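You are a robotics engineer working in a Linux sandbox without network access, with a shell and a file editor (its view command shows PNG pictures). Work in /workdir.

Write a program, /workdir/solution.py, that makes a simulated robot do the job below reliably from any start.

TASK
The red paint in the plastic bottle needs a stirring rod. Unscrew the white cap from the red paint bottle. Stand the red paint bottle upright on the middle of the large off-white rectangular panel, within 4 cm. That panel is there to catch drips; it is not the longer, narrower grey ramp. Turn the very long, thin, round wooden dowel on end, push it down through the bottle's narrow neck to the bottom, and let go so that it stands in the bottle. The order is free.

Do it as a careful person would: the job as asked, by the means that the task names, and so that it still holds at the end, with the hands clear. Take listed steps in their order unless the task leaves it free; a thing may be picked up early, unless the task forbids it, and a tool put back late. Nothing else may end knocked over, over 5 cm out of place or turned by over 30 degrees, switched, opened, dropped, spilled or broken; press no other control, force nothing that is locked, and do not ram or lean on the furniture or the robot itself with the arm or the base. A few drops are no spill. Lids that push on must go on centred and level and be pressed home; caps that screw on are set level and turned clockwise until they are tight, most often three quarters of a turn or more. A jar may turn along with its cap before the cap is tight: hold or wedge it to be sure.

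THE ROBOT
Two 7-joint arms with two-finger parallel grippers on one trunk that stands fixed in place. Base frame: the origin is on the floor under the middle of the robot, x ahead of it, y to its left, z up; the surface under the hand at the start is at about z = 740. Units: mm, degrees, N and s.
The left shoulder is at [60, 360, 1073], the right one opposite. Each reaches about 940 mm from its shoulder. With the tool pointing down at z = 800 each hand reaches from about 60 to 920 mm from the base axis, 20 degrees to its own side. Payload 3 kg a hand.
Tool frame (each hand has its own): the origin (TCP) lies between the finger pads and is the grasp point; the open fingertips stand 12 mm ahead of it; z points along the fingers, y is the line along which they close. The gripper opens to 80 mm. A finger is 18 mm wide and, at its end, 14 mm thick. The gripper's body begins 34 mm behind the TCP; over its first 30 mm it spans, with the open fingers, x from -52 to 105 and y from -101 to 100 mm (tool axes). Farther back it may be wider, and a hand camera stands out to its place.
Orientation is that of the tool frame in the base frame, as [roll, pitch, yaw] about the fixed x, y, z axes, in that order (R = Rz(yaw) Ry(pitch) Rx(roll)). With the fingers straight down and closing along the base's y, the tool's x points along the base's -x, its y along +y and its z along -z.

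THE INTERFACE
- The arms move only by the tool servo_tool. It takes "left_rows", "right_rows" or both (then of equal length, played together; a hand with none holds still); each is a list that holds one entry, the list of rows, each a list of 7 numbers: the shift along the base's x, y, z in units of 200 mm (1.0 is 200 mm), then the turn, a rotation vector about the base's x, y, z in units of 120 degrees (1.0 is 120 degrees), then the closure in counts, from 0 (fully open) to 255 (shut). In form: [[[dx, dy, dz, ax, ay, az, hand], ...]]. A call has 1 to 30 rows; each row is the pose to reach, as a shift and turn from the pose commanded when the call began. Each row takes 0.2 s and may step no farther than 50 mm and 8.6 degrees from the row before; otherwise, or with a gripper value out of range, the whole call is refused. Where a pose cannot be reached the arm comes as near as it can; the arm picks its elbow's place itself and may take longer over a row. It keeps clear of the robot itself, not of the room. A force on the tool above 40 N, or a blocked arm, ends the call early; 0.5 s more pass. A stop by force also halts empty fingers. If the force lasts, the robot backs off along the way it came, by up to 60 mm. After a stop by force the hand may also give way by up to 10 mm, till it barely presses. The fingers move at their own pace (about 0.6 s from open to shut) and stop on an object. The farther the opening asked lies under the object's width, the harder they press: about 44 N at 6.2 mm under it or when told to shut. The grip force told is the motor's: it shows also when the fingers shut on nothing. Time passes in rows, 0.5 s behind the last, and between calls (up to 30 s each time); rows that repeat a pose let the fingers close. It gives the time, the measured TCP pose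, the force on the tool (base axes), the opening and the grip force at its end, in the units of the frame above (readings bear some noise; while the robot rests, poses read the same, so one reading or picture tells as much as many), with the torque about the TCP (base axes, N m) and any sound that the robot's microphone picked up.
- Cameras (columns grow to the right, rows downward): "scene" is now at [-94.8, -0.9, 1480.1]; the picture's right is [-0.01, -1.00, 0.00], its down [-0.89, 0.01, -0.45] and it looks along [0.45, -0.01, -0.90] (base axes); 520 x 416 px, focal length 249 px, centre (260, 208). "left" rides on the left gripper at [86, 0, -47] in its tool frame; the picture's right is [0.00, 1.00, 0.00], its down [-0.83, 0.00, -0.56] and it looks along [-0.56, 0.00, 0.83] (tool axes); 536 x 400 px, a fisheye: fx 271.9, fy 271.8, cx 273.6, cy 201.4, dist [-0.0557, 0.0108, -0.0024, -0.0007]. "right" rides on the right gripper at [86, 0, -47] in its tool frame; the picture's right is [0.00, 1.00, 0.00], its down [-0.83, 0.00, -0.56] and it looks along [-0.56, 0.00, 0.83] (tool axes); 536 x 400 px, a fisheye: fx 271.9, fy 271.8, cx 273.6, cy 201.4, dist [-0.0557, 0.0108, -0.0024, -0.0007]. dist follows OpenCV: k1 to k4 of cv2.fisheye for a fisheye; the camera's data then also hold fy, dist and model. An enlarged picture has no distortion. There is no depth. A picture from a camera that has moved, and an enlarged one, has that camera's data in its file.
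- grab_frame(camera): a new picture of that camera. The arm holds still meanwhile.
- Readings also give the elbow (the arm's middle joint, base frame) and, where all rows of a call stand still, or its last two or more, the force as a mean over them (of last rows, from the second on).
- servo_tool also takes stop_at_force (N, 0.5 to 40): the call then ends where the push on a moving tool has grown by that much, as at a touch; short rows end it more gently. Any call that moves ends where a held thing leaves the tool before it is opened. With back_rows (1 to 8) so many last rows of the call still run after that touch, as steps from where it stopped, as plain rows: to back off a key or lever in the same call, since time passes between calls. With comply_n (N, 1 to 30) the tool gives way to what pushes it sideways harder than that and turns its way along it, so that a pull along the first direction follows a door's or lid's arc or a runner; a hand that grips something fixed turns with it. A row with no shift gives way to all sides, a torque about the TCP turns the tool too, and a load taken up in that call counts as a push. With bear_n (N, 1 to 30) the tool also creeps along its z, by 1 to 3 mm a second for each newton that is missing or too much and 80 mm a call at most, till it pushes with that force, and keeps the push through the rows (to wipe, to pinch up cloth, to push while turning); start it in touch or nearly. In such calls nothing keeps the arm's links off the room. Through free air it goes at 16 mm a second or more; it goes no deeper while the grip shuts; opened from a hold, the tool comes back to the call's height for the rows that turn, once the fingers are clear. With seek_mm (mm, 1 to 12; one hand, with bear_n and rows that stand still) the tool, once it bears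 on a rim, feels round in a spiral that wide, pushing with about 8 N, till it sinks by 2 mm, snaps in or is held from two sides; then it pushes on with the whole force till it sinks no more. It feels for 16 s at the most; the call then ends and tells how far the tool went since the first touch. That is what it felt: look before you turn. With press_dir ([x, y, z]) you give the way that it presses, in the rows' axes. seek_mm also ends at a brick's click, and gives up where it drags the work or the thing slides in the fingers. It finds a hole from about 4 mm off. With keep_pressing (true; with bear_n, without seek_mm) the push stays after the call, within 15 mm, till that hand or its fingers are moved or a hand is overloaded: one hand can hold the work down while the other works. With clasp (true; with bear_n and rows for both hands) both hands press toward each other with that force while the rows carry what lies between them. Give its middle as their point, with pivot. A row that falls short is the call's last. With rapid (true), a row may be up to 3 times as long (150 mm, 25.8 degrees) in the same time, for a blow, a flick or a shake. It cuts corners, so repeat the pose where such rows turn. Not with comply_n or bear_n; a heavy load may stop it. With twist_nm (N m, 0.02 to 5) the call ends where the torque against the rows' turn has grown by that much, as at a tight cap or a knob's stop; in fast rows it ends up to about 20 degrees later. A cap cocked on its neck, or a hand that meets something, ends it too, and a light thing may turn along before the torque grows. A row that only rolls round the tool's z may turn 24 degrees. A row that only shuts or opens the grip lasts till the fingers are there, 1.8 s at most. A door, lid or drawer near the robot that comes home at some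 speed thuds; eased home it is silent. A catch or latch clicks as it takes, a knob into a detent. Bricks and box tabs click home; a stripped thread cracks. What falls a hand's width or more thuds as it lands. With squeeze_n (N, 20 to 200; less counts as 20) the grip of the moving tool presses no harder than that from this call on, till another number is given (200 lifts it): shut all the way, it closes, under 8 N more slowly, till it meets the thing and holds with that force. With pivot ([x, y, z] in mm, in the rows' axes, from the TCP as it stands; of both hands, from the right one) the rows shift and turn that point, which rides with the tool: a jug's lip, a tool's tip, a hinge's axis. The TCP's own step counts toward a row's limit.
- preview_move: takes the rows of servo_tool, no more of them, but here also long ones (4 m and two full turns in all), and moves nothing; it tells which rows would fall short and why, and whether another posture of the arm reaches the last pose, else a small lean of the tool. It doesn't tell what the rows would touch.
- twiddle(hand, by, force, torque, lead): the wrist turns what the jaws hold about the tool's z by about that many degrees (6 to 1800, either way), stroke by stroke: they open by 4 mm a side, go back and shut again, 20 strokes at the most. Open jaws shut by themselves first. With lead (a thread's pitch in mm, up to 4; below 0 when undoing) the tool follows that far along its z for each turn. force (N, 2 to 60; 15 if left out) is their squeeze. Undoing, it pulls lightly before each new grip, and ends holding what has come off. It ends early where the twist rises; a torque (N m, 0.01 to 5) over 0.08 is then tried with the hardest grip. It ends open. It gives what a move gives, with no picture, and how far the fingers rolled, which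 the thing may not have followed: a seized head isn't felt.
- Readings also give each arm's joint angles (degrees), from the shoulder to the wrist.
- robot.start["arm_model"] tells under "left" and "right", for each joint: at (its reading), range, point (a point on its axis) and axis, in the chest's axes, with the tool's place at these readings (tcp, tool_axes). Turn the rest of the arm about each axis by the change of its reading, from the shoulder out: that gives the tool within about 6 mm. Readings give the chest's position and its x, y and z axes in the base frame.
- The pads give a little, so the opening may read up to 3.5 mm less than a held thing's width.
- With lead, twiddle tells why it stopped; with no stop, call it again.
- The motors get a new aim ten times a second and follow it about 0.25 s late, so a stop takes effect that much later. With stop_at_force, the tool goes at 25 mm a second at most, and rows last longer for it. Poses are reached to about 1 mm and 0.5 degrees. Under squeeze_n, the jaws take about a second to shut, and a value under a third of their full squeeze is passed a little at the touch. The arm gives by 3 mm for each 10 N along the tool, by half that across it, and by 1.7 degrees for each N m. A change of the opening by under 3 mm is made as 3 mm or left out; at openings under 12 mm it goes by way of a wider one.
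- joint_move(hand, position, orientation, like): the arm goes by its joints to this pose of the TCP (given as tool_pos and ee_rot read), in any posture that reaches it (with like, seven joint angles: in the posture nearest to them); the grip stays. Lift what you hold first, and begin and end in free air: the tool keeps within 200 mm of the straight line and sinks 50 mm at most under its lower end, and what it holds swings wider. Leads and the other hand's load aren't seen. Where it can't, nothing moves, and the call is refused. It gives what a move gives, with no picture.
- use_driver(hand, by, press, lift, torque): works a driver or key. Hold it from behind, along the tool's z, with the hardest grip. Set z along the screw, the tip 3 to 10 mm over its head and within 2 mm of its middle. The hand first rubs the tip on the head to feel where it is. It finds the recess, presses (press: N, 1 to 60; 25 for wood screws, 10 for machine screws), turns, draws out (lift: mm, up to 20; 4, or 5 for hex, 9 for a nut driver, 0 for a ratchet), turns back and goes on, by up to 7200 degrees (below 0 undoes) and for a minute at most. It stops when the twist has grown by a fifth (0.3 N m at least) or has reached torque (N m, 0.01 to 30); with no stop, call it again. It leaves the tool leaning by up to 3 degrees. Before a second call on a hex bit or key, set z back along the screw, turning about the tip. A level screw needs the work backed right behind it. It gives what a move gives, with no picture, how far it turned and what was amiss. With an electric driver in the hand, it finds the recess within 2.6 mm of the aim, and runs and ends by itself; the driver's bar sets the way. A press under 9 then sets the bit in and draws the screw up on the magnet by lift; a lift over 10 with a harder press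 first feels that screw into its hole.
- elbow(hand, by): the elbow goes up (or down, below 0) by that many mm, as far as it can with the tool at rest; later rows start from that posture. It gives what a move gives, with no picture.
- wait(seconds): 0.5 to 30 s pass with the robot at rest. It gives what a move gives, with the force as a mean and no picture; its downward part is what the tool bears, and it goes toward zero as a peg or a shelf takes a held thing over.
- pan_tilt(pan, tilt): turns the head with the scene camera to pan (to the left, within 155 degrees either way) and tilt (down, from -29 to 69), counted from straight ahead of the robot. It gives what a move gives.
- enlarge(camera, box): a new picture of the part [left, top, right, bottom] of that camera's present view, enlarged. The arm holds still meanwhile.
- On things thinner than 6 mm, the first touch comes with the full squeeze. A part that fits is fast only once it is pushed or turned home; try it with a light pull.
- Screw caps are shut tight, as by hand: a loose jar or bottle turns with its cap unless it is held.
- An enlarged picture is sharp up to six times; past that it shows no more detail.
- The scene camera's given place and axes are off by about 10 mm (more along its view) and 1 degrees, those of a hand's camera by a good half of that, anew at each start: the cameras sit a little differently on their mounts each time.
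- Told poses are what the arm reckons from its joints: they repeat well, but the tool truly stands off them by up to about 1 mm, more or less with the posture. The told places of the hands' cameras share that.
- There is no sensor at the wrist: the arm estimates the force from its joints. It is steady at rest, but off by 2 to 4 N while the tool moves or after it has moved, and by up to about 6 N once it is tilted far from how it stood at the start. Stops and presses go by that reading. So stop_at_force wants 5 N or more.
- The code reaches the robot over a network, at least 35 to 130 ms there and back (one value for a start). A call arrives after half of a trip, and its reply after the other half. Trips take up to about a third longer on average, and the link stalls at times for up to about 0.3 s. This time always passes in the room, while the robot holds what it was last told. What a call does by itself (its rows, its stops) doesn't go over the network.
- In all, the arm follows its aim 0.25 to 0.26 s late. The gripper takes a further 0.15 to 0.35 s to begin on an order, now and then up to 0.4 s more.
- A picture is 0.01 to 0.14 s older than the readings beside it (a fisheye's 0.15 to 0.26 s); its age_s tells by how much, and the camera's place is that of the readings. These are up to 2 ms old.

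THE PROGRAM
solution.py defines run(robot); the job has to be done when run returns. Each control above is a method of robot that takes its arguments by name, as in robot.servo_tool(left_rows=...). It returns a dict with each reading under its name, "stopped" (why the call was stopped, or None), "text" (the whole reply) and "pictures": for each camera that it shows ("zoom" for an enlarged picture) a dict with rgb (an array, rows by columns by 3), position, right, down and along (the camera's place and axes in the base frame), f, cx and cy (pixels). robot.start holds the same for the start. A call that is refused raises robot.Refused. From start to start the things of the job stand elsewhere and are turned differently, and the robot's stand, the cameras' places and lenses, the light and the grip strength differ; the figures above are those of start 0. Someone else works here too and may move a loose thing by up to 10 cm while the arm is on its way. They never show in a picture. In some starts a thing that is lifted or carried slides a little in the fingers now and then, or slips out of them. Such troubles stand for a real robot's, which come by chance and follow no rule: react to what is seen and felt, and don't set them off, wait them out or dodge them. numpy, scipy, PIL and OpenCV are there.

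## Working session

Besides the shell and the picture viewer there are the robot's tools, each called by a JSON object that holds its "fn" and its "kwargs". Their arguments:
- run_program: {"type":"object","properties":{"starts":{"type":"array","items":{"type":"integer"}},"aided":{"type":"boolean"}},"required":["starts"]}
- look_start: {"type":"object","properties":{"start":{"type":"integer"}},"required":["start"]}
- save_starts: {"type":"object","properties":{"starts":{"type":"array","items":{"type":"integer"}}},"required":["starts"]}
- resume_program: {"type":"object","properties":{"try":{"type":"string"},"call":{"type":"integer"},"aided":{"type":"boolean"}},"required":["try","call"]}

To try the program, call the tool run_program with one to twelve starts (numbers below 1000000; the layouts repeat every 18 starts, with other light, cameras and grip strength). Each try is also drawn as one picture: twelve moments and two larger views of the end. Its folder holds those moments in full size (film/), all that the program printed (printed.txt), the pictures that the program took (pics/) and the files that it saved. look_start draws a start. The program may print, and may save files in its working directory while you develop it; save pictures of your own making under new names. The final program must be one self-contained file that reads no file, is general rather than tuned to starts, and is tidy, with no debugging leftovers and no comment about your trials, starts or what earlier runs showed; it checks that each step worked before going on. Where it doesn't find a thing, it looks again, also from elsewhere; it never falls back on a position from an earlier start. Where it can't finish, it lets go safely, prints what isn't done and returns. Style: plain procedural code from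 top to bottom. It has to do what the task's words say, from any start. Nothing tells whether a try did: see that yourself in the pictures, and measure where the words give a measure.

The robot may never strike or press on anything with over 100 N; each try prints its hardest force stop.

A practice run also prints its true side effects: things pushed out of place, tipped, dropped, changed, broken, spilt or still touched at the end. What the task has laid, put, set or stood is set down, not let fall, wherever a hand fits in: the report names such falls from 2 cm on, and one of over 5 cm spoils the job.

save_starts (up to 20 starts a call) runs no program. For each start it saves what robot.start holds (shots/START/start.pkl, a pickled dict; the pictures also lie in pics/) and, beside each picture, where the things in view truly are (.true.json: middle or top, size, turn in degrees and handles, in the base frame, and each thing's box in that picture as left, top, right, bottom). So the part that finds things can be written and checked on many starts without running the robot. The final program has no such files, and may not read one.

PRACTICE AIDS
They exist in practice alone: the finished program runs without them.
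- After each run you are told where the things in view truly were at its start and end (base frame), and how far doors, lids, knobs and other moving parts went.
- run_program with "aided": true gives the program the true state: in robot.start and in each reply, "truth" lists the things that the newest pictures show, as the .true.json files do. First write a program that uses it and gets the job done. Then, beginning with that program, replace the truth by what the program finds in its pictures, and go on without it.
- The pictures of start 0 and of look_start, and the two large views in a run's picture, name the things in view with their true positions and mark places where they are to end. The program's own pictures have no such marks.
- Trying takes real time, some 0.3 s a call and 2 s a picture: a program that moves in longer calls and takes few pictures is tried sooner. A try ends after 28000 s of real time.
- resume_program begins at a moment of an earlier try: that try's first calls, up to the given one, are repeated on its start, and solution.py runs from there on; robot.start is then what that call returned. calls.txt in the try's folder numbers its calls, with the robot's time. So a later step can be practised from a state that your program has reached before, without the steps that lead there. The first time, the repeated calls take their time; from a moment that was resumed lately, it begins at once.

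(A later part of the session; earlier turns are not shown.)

{"fn": "run_program", "kwargs": {"starts": [836,837,838,839,840,841,842,843,844,845,846,847]}}

```text
start 836: the program ran to its end; ended at 252 s after 157 calls; force stops 0; side effects: none; picture: runs/075_start836/film.png
truly, at the start (base frame, mm): red paint bottle middle [564.0, -103.0, 806.0], turned 85.0 degrees; spare floor panel middle [414.0, 382.0, 744.0], turned -178.0 degrees; wooden dowel middle [450.0, -272.0, 742.0], turned -30.0 degrees; lid middle [564.0, -103.0, 862.0], turned 85.0 degrees; far cab door middle [549.0, -595.0, 899.0], turned to 0.0 degrees (shut 0.0, open 80.0); spare wheel middle [670.0, -295.0, 751.0], turned -90.0 degrees; near cab door middle [375.0, -595.0, 899.0], turned to 0.0 degrees (shut 0.0, open 80.0); green battery middle [680.0, -400.0, 750.0], turned -86.0 degrees; model timber middle [735.0, -188.0, 747.0], turned -85.0 degrees; model timber middle [750.0, -210.0, 747.0], turned -86.0 degrees; model truck middle [462.0, -807.0, 885.0], turned -90.0 degrees; model pallet middle [775.0, -305.0, 745.0], turned -99.0 degrees
truly, at the end (base frame, mm): red paint bottle middle [408.0, 384.0, 814.0], turned 79.0 degrees; spare floor panel middle [414.0, 382.0, 744.0], turned -178.0 degrees; wooden dowel middle [409.0, 390.0, 892.0], turned 176.0 degrees; lid middle [461.0, -69.0, 754.0], turned -35.0 degrees; model skip middle [680.0, -45.0, 763.0], turned 0.0 degrees; model timber middle [735.0, -188.0, 747.0], turned -85.0 degrees; model timber middle [760.0, -125.0, 747.0], turned -104.0 degrees
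truly, parts that move: far cab door turns from 0 (shut) to 80 (open) degrees: 0 at the start, 0 to 0 on the way, 0 at the end; near cab door turns from 0 (shut) to 80 (open) degrees: 0 at the start, 0 to 0 on the way, 0 at the end; truck front wheels turns from 0 (shut) to 360 (open) degrees: -0 at the start, -0 to -0 on the way, -0 at the end
The open bottle stands on the panel with the dowel in it.

start 837: the program ran to its end; ended at 281 s after 178 calls; force stops 0; side effects: none; picture: runs/075_start837/film.png
truly, at the start (base frame, mm): red paint bottle middle [415.0, 277.0, 806.0], turned -8.0 degrees; spare floor panel middle [456.0, 525.0, 744.0], turned 139.0 degrees; wooden dowel middle [450.0, -222.0, 742.0], turned -30.0 degrees; lid middle [415.0, 277.0, 862.0], turned -8.0 degrees; model skip middle [680.0, 5.0, 763.0], turned 0.0 degrees
truly, at the end (base frame, mm): red paint bottle middle [462.0, 525.0, 814.0], turned -9.0 degrees; spare floor panel middle [456.0, 525.0, 744.0], turned 139.0 degrees; wooden dowel middle [462.0, 531.0, 892.0], turned 178.0 degrees; lid middle [459.0, -71.0, 754.0], turned -47.0 degrees; model skip middle [680.0, 5.0, 763.0], turned 0.0 degrees; spare wheel middle [670.0, -245.0, 751.0], turned -90.0 degrees; model timber middle [735.0, -138.0, 747.0], turned -85.0 degrees; model timber middle [760.0, -75.0, 747.0], turned -104.0 degrees; model timber middle [750.0, -160.0, 747.0], turned -86.0 degrees
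truly, parts that move: near cab door turns from 0 (shut) to 80 (open) degrees: 0 at the start, 0 to 0 on the way, 0 at the end; far cab door turns from 0 (shut) to 80 (open) degrees: 0 at the start, 0 to 0 on the way, 0 at the end; truck front wheels turns from 0 (shut) to 360 (open) degrees: -0 at the start, -0 to -0 on the way, -0 at the end; drill switch turns from 0 (shut) to 24 (open) degrees: -0 at the start, -0 to -0 on the way, -0 at the end
Setback: the right hand lost what it held.
The open bottle stands on the panel with the dowel in it.

start 838: the program ran to its end; ended at 246 s after 156 calls; force stops 0; side effects: none; picture: runs/075_start838/film.png
truly, at the start (base frame, mm): red paint bottle middle [534.0, 103.0, 806.0], turned 145.0 degrees; spare floor panel middle [465.0, 285.0, 744.0], turned -127.0 degrees; wooden dowel middle [450.0, -222.0, 742.0], turned -30.0 degrees; lid middle [534.0, 103.0, 862.0], turned 145.0 degrees; spare wheel middle [670.0, -245.0, 751.0], turned -90.0 degrees; model skip middle [680.0, 5.0, 763.0], turned 0.0 degrees; model timber middle [735.0, -138.0, 747.0], turned -85.0 degrees
truly, at the end (base frame, mm): red paint bottle middle [465.0, 289.0, 814.0], turned 145.0 degrees; spare floor panel middle [465.0, 285.0, 744.0], turned -127.0 degrees; wooden dowel middle [463.0, 294.0, 892.0], turned -178.0 degrees; lid middle [458.0, -70.0, 754.0], turned 30.0 degrees; model skip middle [680.0, 5.0, 763.0], turned 0.0 degrees; spare wheel middle [670.0, -245.0, 751.0], turned -90.0 degrees; model timber middle [735.0, -138.0, 747.0], turned -85.0 degrees; model timber middle [760.0, -75.0, 747.0], turned -104.0 degrees
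truly, parts that move: near cab door turns from 0 (shut) to 80 (open) degrees: 0 at the start, 0 to 0 on the way, 0 at the end; far cab door turns from 0 (shut) to 80 (open) degrees: 0 at the start, 0 to 0 on the way, 0 at the end; truck front wheels turns from 0 (shut) to 360 (open) degrees: -0 at the start, -0 to -0 on the way, -0 at the end
The open bottle stands on the panel with the dowel in it.

start 839: the program ran to its end; ended at 253 s after 160 calls; force stops 0; side effects: none; picture: runs/075_start839/film.png
truly, at the start (base frame, mm): red paint bottle middle [578.0, 136.0, 806.0], turned 126.0 degrees; spare floor panel middle [509.0, 434.0, 744.0], turned 58.0 degrees; wooden dowel middle [500.0, -222.0, 742.0], turned -30.0 degrees; lid middle [578.0, 136.0, 862.0], turned 126.0 degrees
truly, at the end (base frame, mm): red paint bottle middle [504.0, 439.0, 814.0], turned 128.0 degrees; spare floor panel middle [509.0, 434.0, 744.0], turned 58.0 degrees; wooden dowel middle [497.0, 440.0, 892.0], turned 176.0 degrees; lid middle [463.0, -74.0, 754.0], turned 15.0 degrees; model skip middle [730.0, 5.0, 763.0], turned 0.0 degrees
truly, parts that move: near cab door turns from 0 (shut) to 80 (open) degrees: 0 at the start, 0 to 0 on the way, 0 at the end; far cab door turns from 0 (shut) to 80 (open) degrees: 0 at the start, 0 to 0 on the way, 0 at the end; truck front wheels turns from 0 (shut) to 360 (open) degrees: -0 at the start, -0 to -0 on the way, -0 at the end; drill switch turns from 0 (shut) to 24 (open) degrees: -0 at the start, -0 to -0 on the way, -0 at the end
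The open bottle stands on the panel with the dowel in it.

start 840: the program ran to its end; ended at 268 s after 169 calls; force stops 0; side effects: none; picture: runs/075_start840/film.png
truly, at the start (base frame, mm): red paint bottle middle [547.0, 92.0, 806.0], turned -95.0 degrees; spare floor panel middle [531.0, 474.0, 744.0], turned -3.0 degrees; wooden dowel middle [500.0, -272.0, 742.0], turned -30.0 degrees; lid middle [547.0, 92.0, 862.0], turned -95.0 degrees; spare wheel middle [720.0, -295.0, 751.0], turned -90.0 degrees; model timber middle [785.0, -188.0, 747.0], turned -85.0 degrees; model skip middle [730.0, -45.0, 763.0], turned 0.0 degrees; model timber middle [800.0, -210.0, 747.0], turned -86.0 degrees; model timber middle [810.0, -125.0, 747.0], turned -104.0 degrees
truly, at the end (base frame, mm): red paint bottle middle [531.0, 472.0, 814.0], turned -97.0 degrees; spare floor panel middle [531.0, 474.0, 744.0], turned -3.0 degrees; wooden dowel middle [530.0, 466.0, 892.0], turned 177.0 degrees; lid middle [468.0, -65.0, 754.0], turned 147.0 degrees; model skip middle [730.0, -45.0, 763.0], turned 0.0 degrees
truly, parts that move: near cab door turns from 0 (shut) to 80 (open) degrees: 0 at the start, 0 to 0 on the way, 0 at the end; far cab door turns from 0 (shut) to 80 (open) degrees: 0 at the start, 0 to 0 on the way, 0 at the end; truck front wheels turns from 0 (shut) to 360 (open) degrees: -0 at the start, -0 to -0 on the way, -0 at the end; drill switch turns from 0 (shut) to 24 (open) degrees: -0 at the start, -0 to -0 on the way, -0 at the end
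Setback: the dowel is not where it was.
The open bottle stands on the panel with the dowel in it.

start 841: the program ran to its end; ended at 292 s after 173 calls; force stops 0; side effects: none; picture: runs/075_start841/film.png
truly, at the start (base frame, mm): red paint bottle middle [512.0, 330.0, 806.0], turned -118.0 degrees; spare floor panel middle [479.0, 492.0, 744.0], turned -139.0 degrees; wooden dowel middle [500.0, -172.0, 742.0], turned -30.0 degrees; lid middle [512.0, 330.0, 862.0], turned -118.0 degrees
truly, at the end (base frame, mm): red paint bottle middle [473.0, 493.0, 814.0], turned -116.0 degrees; spare floor panel middle [479.0, 492.0, 744.0], turned -139.0 degrees; wooden dowel middle [471.0, 499.0, 892.0], turned -174.0 degrees; lid middle [480.0, -67.0, 754.0], turned 128.0 degrees; model skip middle [730.0, 55.0, 763.0], turned 0.0 degrees; spare wheel middle [720.0, -195.0, 751.0], turned -90.0 degrees; model timber middle [785.0, -88.0, 747.0], turned -85.0 degrees
truly, parts that move: near cab door turns from 0 (shut) to 80 (open) degrees: 0 at the start, 0 to 0 on the way, 0 at the end; far cab door turns from 0 (shut) to 80 (open) degrees: 0 at the start, 0 to 0 on the way, 0 at the end; truck front wheels turns from 0 (shut) to 360 (open) degrees: -0 at the start, -0 to -0 on the way, -0 at the end
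The open bottle stands on the panel with the dowel in it.

start 842: the program ran to its end; ended at 261 s after 166 calls; force stops 0; side effects: none; picture: runs/075_start842/film.png
truly, at the start (base frame, mm): red paint bottle middle [540.0, 173.0, 806.0], turned 45.0 degrees; spare floor panel middle [508.0, 571.0, 744.0], turned 123.0 degrees; wooden dowel middle [450.0, -172.0, 742.0], turned -30.0 degrees; lid middle [540.0, 173.0, 862.0], turned 45.0 degrees; model skip middle [680.0, 55.0, 763.0], turned 0.0 degrees
truly, at the end (base frame, mm): red paint bottle middle [500.0, 570.0, 814.0], turned 45.0 degrees; spare floor panel middle [508.0, 571.0, 744.0], turned 123.0 degrees; wooden dowel middle [500.0, 577.0, 892.0], turned -179.0 degrees; lid middle [424.0, -64.0, 754.0], turned -71.0 degrees; model skip middle [680.0, 55.0, 763.0], turned 0.0 degrees; spare wheel middle [670.0, -195.0, 751.0], turned -90.0 degrees; model timber middle [735.0, -88.0, 747.0], turned -85.0 degrees; model timber middle [750.0, -110.0, 747.0], turned -86.0 degrees; model timber middle [760.0, -25.0, 747.0], turned -104.0 degrees
truly, parts that move: near cab door turns from 0 (shut) to 80 (open) degrees: 0 at the start, 0 to 0 on the way, 0 at the end; far cab door turns from 0 (shut) to 80 (open) degrees: 0 at the start, 0 to 0 on the way, 0 at the end; truck front wheels turns from 0 (shut) to 360 (open) degrees: -0 at the start, -0 to -0 on the way, -0 at the end; drill switch turns from 0 (shut) to 24 (open) degrees: -0 at the start, -0 to -0 on the way, -0 at the end
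The open bottle stands on the panel with the dowel in it.

start 843: the program ran to its end; ended at 257 s after 161 calls; force stops 0; side effects: none; picture: runs/075_start843/film.png
truly, at the start (base frame, mm): red paint bottle middle [630.0, -131.0, 806.0], turned 89.0 degrees; spare floor panel middle [464.0, 434.0, 744.0], turned -109.0 degrees; wooden dowel middle [500.0, -272.0, 742.0], turned -30.0 degrees; lid middle [630.0, -131.0, 862.0], turned 89.0 degrees; near cab door middle [425.0, -595.0, 899.0], turned to 0.0 degrees (shut 0.0, open 80.0); far cab door middle [599.0, -595.0, 899.0], turned to 0.0 degrees (shut 0.0, open 80.0)
truly, at the end (base frame, mm): red paint bottle middle [460.0, 433.0, 814.0], turned 89.0 degrees; spare floor panel middle [464.0, 434.0, 744.0], turned -109.0 degrees; wooden dowel middle [461.0, 439.0, 892.0], turned 177.0 degrees; lid middle [481.0, -71.0, 754.0], turned -28.0 degrees; model skip middle [730.0, -45.0, 763.0], turned 0.0 degrees
truly, parts that move: near cab door turns from 0 (shut) to 80 (open) degrees: 0 at the start, 0 to 0 on the way, 0 at the end; far cab door turns from 0 (shut) to 80 (open) degrees: 0 at the start, 0 to 0 on the way, 0 at the end; truck front wheels turns from 0 (shut) to 360 (open) degrees: -0 at the start, -0 to -0 on the way, -0 at the end
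The open bottle stands on the panel with the dowel in it.

start 844: the program ran to its end; ended at 244 s after 152 calls; force stops 0; side effects: none; picture: runs/075_start844/film.png
truly, at the start (base frame, mm): red paint bottle middle [441.0, 38.0, 806.0], turned 60.0 degrees; spare floor panel middle [475.0, 386.0, 744.0], turned -82.0 degrees; wooden dowel middle [450.0, -222.0, 742.0], turned -30.0 degrees; lid middle [441.0, 38.0, 862.0], turned 60.0 degrees; spare wheel middle [670.0, -245.0, 751.0], turned -90.0 degrees; model timber middle [735.0, -138.0, 747.0], turned -85.0 degrees; model skip middle [680.0, 5.0, 763.0], turned 0.0 degrees; model timber middle [750.0, -160.0, 747.0], turned -86.0 degrees; model timber middle [760.0, -75.0, 747.0], turned -104.0 degrees
truly, at the end (base frame, mm): red paint bottle middle [477.0, 388.0, 814.0], turned 60.0 degrees; spare floor panel middle [475.0, 386.0, 744.0], turned -82.0 degrees; wooden dowel middle [476.0, 394.0, 892.0], turned -176.0 degrees; lid middle [458.0, -70.0, 754.0], turned -55.0 degrees; model skip middle [680.0, 5.0, 763.0], turned 0.0 degrees; spare wheel middle [670.0, -245.0, 751.0], turned -90.0 degrees; model timber middle [735.0, -138.0, 747.0], turned -85.0 degrees; model timber middle [760.0, -75.0, 747.0], turned -104.0 degrees; model timber middle [750.0, -160.0, 747.0], turned -86.0 degrees
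truly, parts that move: near cab door turns from 0 (shut) to 80 (open) degrees: 0 at the start, 0 to 0 on the way, 0 at the end; far cab door turns from 0 (shut) to 80 (open) degrees: 0 at the start, 0 to 0 on the way, 0 at the end; truck front wheels turns from 0 (shut) to 360 (open) degrees: -0 at the start, -0 to -0 on the way, -0 at the end
The open bottle stands on the panel with the dowel in it.

start 845: the program ran to its end; ended at 248 s after 152 calls; force stops 0; side effects: none; picture: runs/075_start845/film.png
truly, at the start (base frame, mm): red paint bottle middle [582.0, 156.0, 806.0], turned -97.0 degrees; spare floor panel middle [410.0, 251.0, 744.0], turned -82.0 degrees; wooden dowel middle [450.0, -172.0, 742.0], turned -30.0 degrees; lid middle [582.0, 156.0, 862.0], turned -97.0 degrees; model skip middle [680.0, 55.0, 763.0], turned 0.0 degrees; spare wheel middle [670.0, -195.0, 751.0], turned -90.0 degrees; model timber middle [735.0, -88.0, 747.0], turned -85.0 degrees; model timber middle [750.0, -110.0, 747.0], turned -86.0 degrees
truly, at the end (base frame, mm): red paint bottle middle [409.0, 244.0, 814.0], turned -100.0 degrees; spare floor panel middle [410.0, 251.0, 744.0], turned -82.0 degrees; wooden dowel middle [415.0, 244.0, 892.0], turned 175.0 degrees; lid middle [433.0, -67.0, 754.0], turned 146.0 degrees; model skip middle [680.0, 55.0, 763.0], turned 0.0 degrees; spare wheel middle [670.0, -195.0, 751.0], turned -90.0 degrees; model timber middle [735.0, -88.0, 747.0], turned -85.0 degrees; model timber middle [750.0, -110.0, 747.0], turned -86.0 degrees; model timber middle [760.0, -25.0, 747.0], turned -104.0 degrees
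truly, parts that move: near cab door turns from 0 (shut) to 80 (open) degrees: 0 at the start, 0 to 0 on the way, 0 at the end; far cab door turns from 0 (shut) to 80 (open) degrees: 0 at the start, 0 to 0 on the way, 0 at the end; truck front wheels turns from 0 (shut) to 360 (open) degrees: -0 at the start, -0 to -0 on the way, -0 at the end
The open bottle stands on the panel with the dowel in it.

start 846: the program ran to its end; ended at 262 s after 167 calls; force stops 0; side effects: none; picture: runs/075_start846/film.png
truly, at the start (base frame, mm): red paint bottle middle [396.0, 56.0, 806.0], turned -92.0 degrees; spare floor panel middle [472.0, 371.0, 744.0], turned -19.0 degrees; wooden dowel middle [450.0, -222.0, 742.0], turned -30.0 degrees; spare wheel middle [670.0, -245.0, 751.0], turned -90.0 degrees; model timber middle [735.0, -138.0, 747.0], turned -85.0 degrees; model timber middle [750.0, -160.0, 747.0], turned -86.0 degrees; model pallet middle [775.0, -255.0, 745.0], turned -99.0 degrees; green battery middle [680.0, -350.0, 750.0], turned -86.0 degrees; lid middle [396.0, 56.0, 862.0], turned -92.0 degrees; far cab door middle [549.0, -545.0, 899.0], turned to 0.0 degrees (shut 0.0, open 80.0); model timber middle [760.0, -75.0, 747.0], turned -104.0 degrees; model skip middle [680.0, 5.0, 763.0], turned 0.0 degrees; blue model drum middle [895.0, -150.0, 771.0], turned -90.0 degrees
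truly, at the end (base frame, mm): red paint bottle middle [473.0, 377.0, 814.0], turned -99.0 degrees; spare floor panel middle [472.0, 371.0, 744.0], turned -19.0 degrees; wooden dowel middle [474.0, 384.0, 892.0], turned 174.0 degrees; lid middle [454.0, -71.0, 754.0], turned 152.0 degrees; model skip middle [680.0, 5.0, 763.0], turned 0.0 degrees; spare wheel middle [670.0, -245.0, 751.0], turned -90.0 degrees; model timber middle [735.0, -138.0, 747.0], turned -85.0 degrees; model timber middle [760.0, -75.0, 747.0], turned -104.0 degrees; model timber middle [750.0, -160.0, 747.0], turned -86.0 degrees
truly, parts that move: far cab door turns from 0 (shut) to 80 (open) degrees: 0 at the start, 0 to 0 on the way, 0 at the end; near cab door turns from 0 (shut) to 80 (open) degrees: 0 at the start, 0 to 0 on the way, 0 at the end; truck front wheels turns from 0 (shut) to 360 (open) degrees: -0 at the start, -0 to -0 on the way, -0 at the end
Setback: the dowel is not where it was.
The open bottle stands on the panel with the dowel in it.

start 847: the program ran to its end; ended at 259 s after 159 calls; force stops 0; side effects: none; picture: runs/075_start847/film.png
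truly, at the start (base frame, mm): red paint bottle middle [334.0, -14.0, 806.0], turned 152.0 degrees; spare floor panel middle [465.0, 433.0, 744.0], turned -65.0 degrees; wooden dowel middle [400.0, -222.0, 742.0], turned -30.0 degrees; lid middle [334.0, -14.0, 862.0], turned 152.0 degrees; model timber middle [685.0, -138.0, 747.0], turned -85.0 degrees; spare wheel middle [620.0, -245.0, 751.0], turned -90.0 degrees; model skip middle [630.0, 5.0, 763.0], turned 0.0 degrees; model timber middle [700.0, -160.0, 747.0], turned -86.0 degrees; model timber middle [710.0, -75.0, 747.0], turned -104.0 degrees; model pallet middle [725.0, -255.0, 745.0], turned -99.0 degrees; cup of nuts middle [755.0, 15.0, 770.0], turned -90.0 degrees; green battery middle [630.0, -350.0, 750.0], turned -86.0 degrees; blue model drum middle [845.0, -150.0, 771.0], turned -90.0 degrees; blue model drum middle [858.0, -108.0, 771.0], turned -20.0 degrees
truly, at the end (base frame, mm): red paint bottle middle [464.0, 442.0, 814.0], turned 152.0 degrees; spare floor panel middle [465.0, 433.0, 744.0], turned -65.0 degrees; wooden dowel middle [458.0, 442.0, 892.0], turned -178.0 degrees; lid middle [423.0, -61.0, 754.0], turned 36.0 degrees; model skip middle [630.0, 5.0, 763.0], turned 0.0 degrees; model timber middle [685.0, -138.0, 747.0], turned -85.0 degrees; spare wheel middle [620.0, -245.0, 751.0], turned -90.0 degrees; model timber middle [710.0, -75.0, 747.0], turned -104.0 degrees; model timber middle [700.0, -160.0, 747.0], turned -86.0 degrees; cup of nuts middle [755.0, 15.0, 770.0], turned -90.0 degrees
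truly, parts that move: near cab door turns from 0 (shut) to 80 (open) degrees: 0 at the start, 0 to 0 on the way, 0 at the end; far cab door turns from 0 (shut) to 80 (open) degrees: 0 at the start, 0 to 0 on the way, 0 at the end; truck front wheels turns from 0 (shut) to 360 (open) degrees: -0 at the start, -0 to -0 on the way, -0 at the end; drill switch turns from 0 (shut) to 24 (open) degrees: -0 at the start, -0 to -0 on the way, -0 at the end
The open bottle stands on the panel with the dowel in it.
```

```bash
cd /workdir; ls runs/075_start837/pics/*.png | xargs -n1 basename | tr '\n' ' '; echo; sed -n 10,45p runs/075_start837/calls.txt | tr '\n' ';'; echo; for s in 840 846; do ls runs/075_start$s/pics/*.png | xargs -n1 basename | tr '\n' ' '; echo; done
```

```text
000_left.png 000_right.png 000_scene.png 002_left.png 004_right.png 008_right.png 011_right.png 013_right.png 016_right.png 019_right.png 023_right.png 026_right.png 028_right.png 031_right.png 033_right.png 036_right.png 047_right.png 052_right.png 058_right.png 097_left.png 116_right.png 118_left.png 123_right.png 128_right.png 130_right.png 134_right.png 143_left.png 145_left.png 148_left.png 164_left.png 166_left.png 169_left.png 171_left.png 173_left.png 175_left.png 178_left.png 180_left.png 182_left.png 184_left.png 186_left.png 188_left.png 190_left.png 192_left.png 195_left.png 197_left.png 199_left.png 201_zoom.png 212_left.png 
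10 15.5 s servo_tool;11 15.5 s grab_frame;12 18.5 s servo_tool;13 18.5 s grab_frame;14 20.0 s servo_tool;15 22.0 s servo_tool;16 22.1 s grab_frame;17 23.6 s servo_tool;18 25.0 s servo_tool;19 25.0 s grab_frame;20 28.8 s servo_tool;21 28.9 s grab_frame;22 32.5 s servo_tool;23 32.6 s grab_frame;24 36.3 s servo_tool;25 36.3 s grab_frame;26 40.0 s servo_tool;27 40.0 s grab_frame;28 41.3 s servo_tool;29 41.4 s grab_frame;30 42.8 s servo_tool;31 44.5 s servo_tool;32 47.0 s servo_tool;33 48.6 s servo_tool;34 49.7 s servo_tool;35 50.8 s servo_tool;36 52.0 s servo_tool;37 53.1 s servo_tool;38 53.1 s grab_frame;39 58.1 s servo_tool;40 61.0 s servo_tool;41 62.8 s servo_tool;42 62.8 s grab_frame;43 64.1 s servo_tool;44 66.1 s servo_tool;45 67.0 s servo_tool;
000_left.png 000_right.png 000_scene.png 002_left.png 004_right.png 008_right.png 010_right.png 013_right.png 015_right.png 019_right.png 022_right.png 025_right.png 027_right.png 038_right.png 043_right.png 049_right.png 094_right.png 097_left.png 102_right.png 106_right.png 109_right.png 117_right.png 122_right.png 124_right.png 130_right.png 140_left.png 142_left.png 145_left.png 161_left.png 163_left.png 165_left.png 167_left.png 170_left.png 172_left.png 174_left.png 176_left.png 178_left.png 181_left.png 183_left.png 185_left.png 187_left.png 189_left.png 191_zoom.png 201_left.png 
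000_left.png 000_right.png 000_scene.png 002_left.png 004_right.png 008_right.png 010_right.png 013_right.png 015_right.png 019_right.png 022_right.png 025_right.png 027_right.png 038_right.png 043_right.png 049_right.png 094_right.png 097_left.png 102_right.png 106_right.png 109_right.png 117_right.png 122_right.png 124_right.png 130_right.png 139_left.png 142_left.png 145_left.png 160_left.png 162_left.png 165_left.png 167_left.png 169_left.png 171_left.png 174_left.png 176_left.png 178_left.png 180_left.png 182_left.png 184_left.png 186_left.png 189_zoom.png 199_left.png 
```

View /workdir/runs/075_start837/film.png

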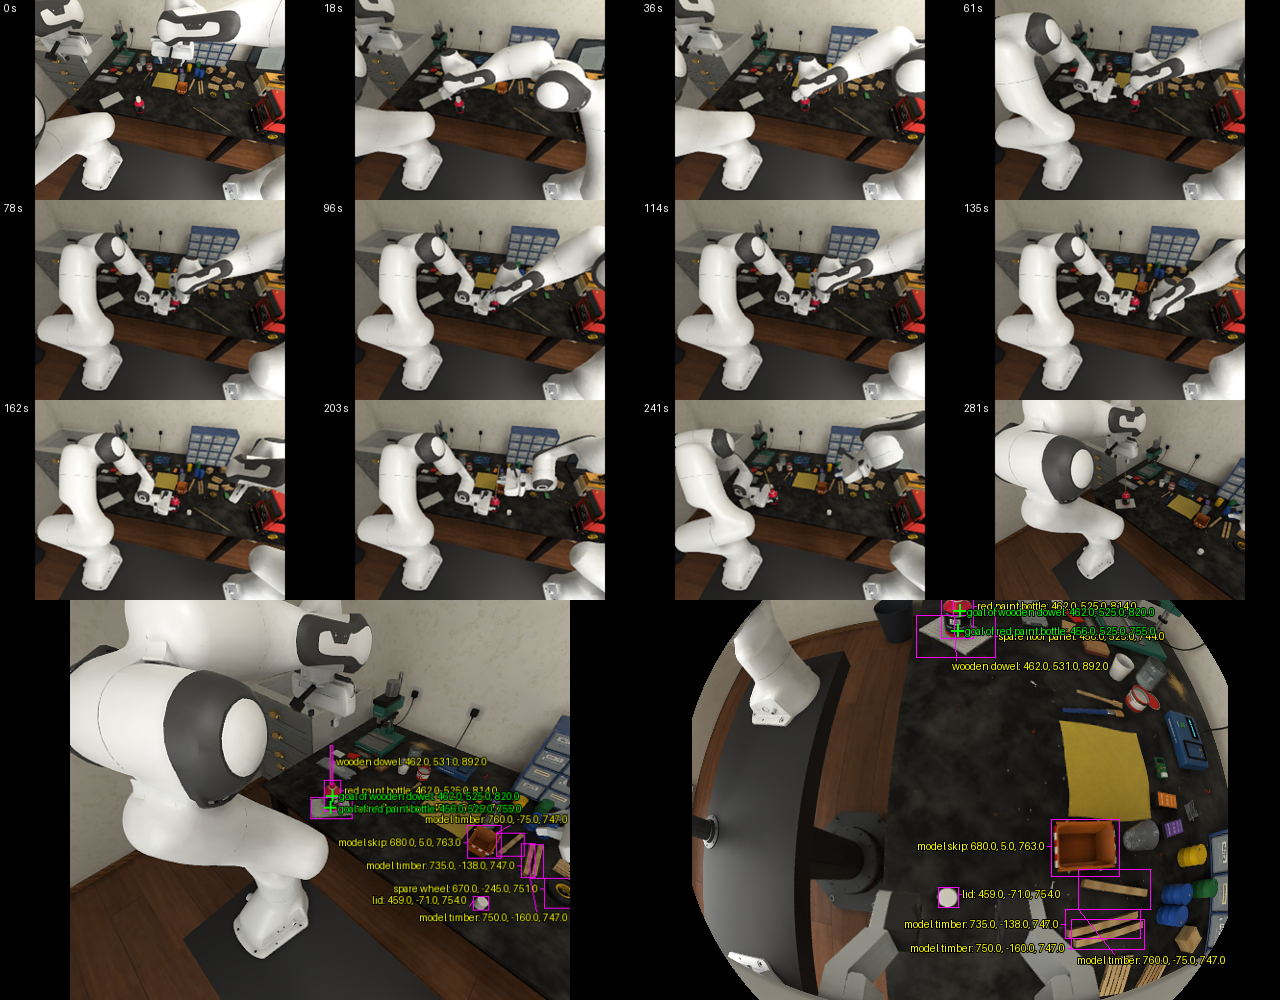

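```bash
cd /workdir; sed -n 46,100p runs/075_start837/calls.txt | tr '\n' ';'; python3 - <<'E'
from PIL import Image, ImageDraw
L=[('075_start837','058_right'),('075_start837','097_left'),('075_start837','116_right'),('075_start840','102_right'),('075_start840','109_right'),('075_start840','117_right'),('075_start846','102_right'),('075_start846','109_right'),('075_start846','117_right')]
im=Image.new('RGB',(536*3,1200))
for i,(r,n) in enumerate(L):
    p=Image.open(f'runs/{r}/pics/{n}.png').convert('RGB'); ImageDraw.Draw(p).text((4,4),r+' '+n,fill=(255,255,0)); im.paste(p,((i%3)*536,(i//3)*400))
im.save('/tmp/s.png')
E
```

```text
46 68.1 s servo_tool;47 68.2 s grab_frame;48 69.5 s servo_tool;49 70.7 s servo_tool;50 72.6 s servo_tool;51 74.4 s servo_tool;52 78.0 s servo_tool;53 79.2 s servo_tool;54 80.1 s servo_tool;55 81.2 s servo_tool;56 84.8 s servo_tool;57 85.9 s servo_tool;58 89.5 s servo_tool;59 90.6 s servo_tool;60 91.6 s servo_tool;61 92.7 s servo_tool;62 96.2 s servo_tool;63 97.4 s servo_tool;64 100.9 s servo_tool;65 102.1 s servo_tool;66 103.0 s servo_tool;67 104.2 s servo_tool;68 107.7 s servo_tool;69 108.8 s servo_tool;70 112.4 s servo_tool;71 113.5 s servo_tool;72 115.5 s servo_tool;73 116.6 s servo_tool;74 117.7 s servo_tool;75 118.8 s servo_tool;76 119.8 s servo_tool;77 119.8 s grab_frame;78 123.5 s servo_tool;79 124.4 s servo_tool;80 126.3 s servo_tool;81 127.5 s servo_tool;82 128.6 s servo_tool;83 130.6 s servo_tool;84 132.7 s servo_tool;85 134.7 s servo_tool;86 136.2 s servo_tool;87 138.0 s servo_tool;88 141.6 s servo_tool;89 143.1 s servo_tool;90 144.3 s servo_tool;91 145.5 s servo_tool;92 146.8 s servo_tool;93 146.9 s grab_frame;94 149.1 s servo_tool;95 149.2 s grab_frame;96 150.8 s servo_tool;97 152.5 s servo_tool;98 157.1 s servo_tool;99 157.1 s grab_frame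;100 158.5 s servo_tool;
```

View /tmp/s.png

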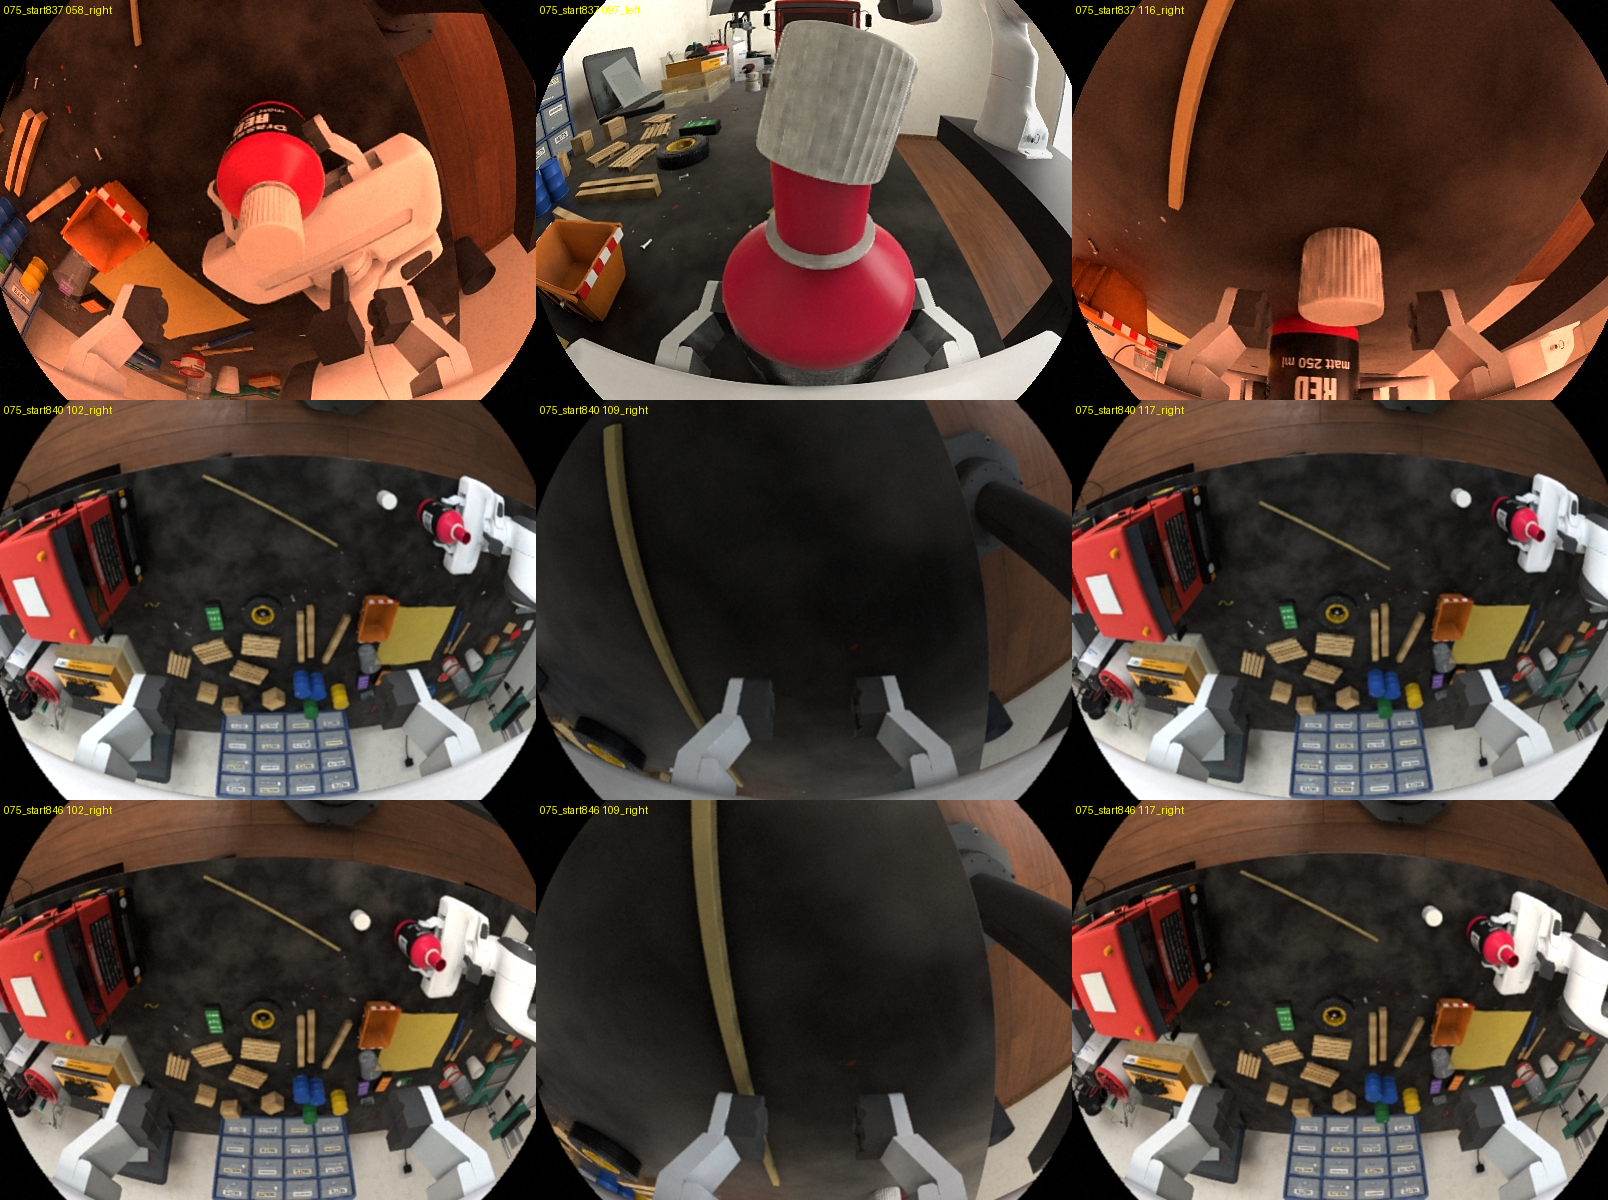

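```bash
cd /workdir; cmp solution.py dev/final_v10.py
```

```text
(no output)
```

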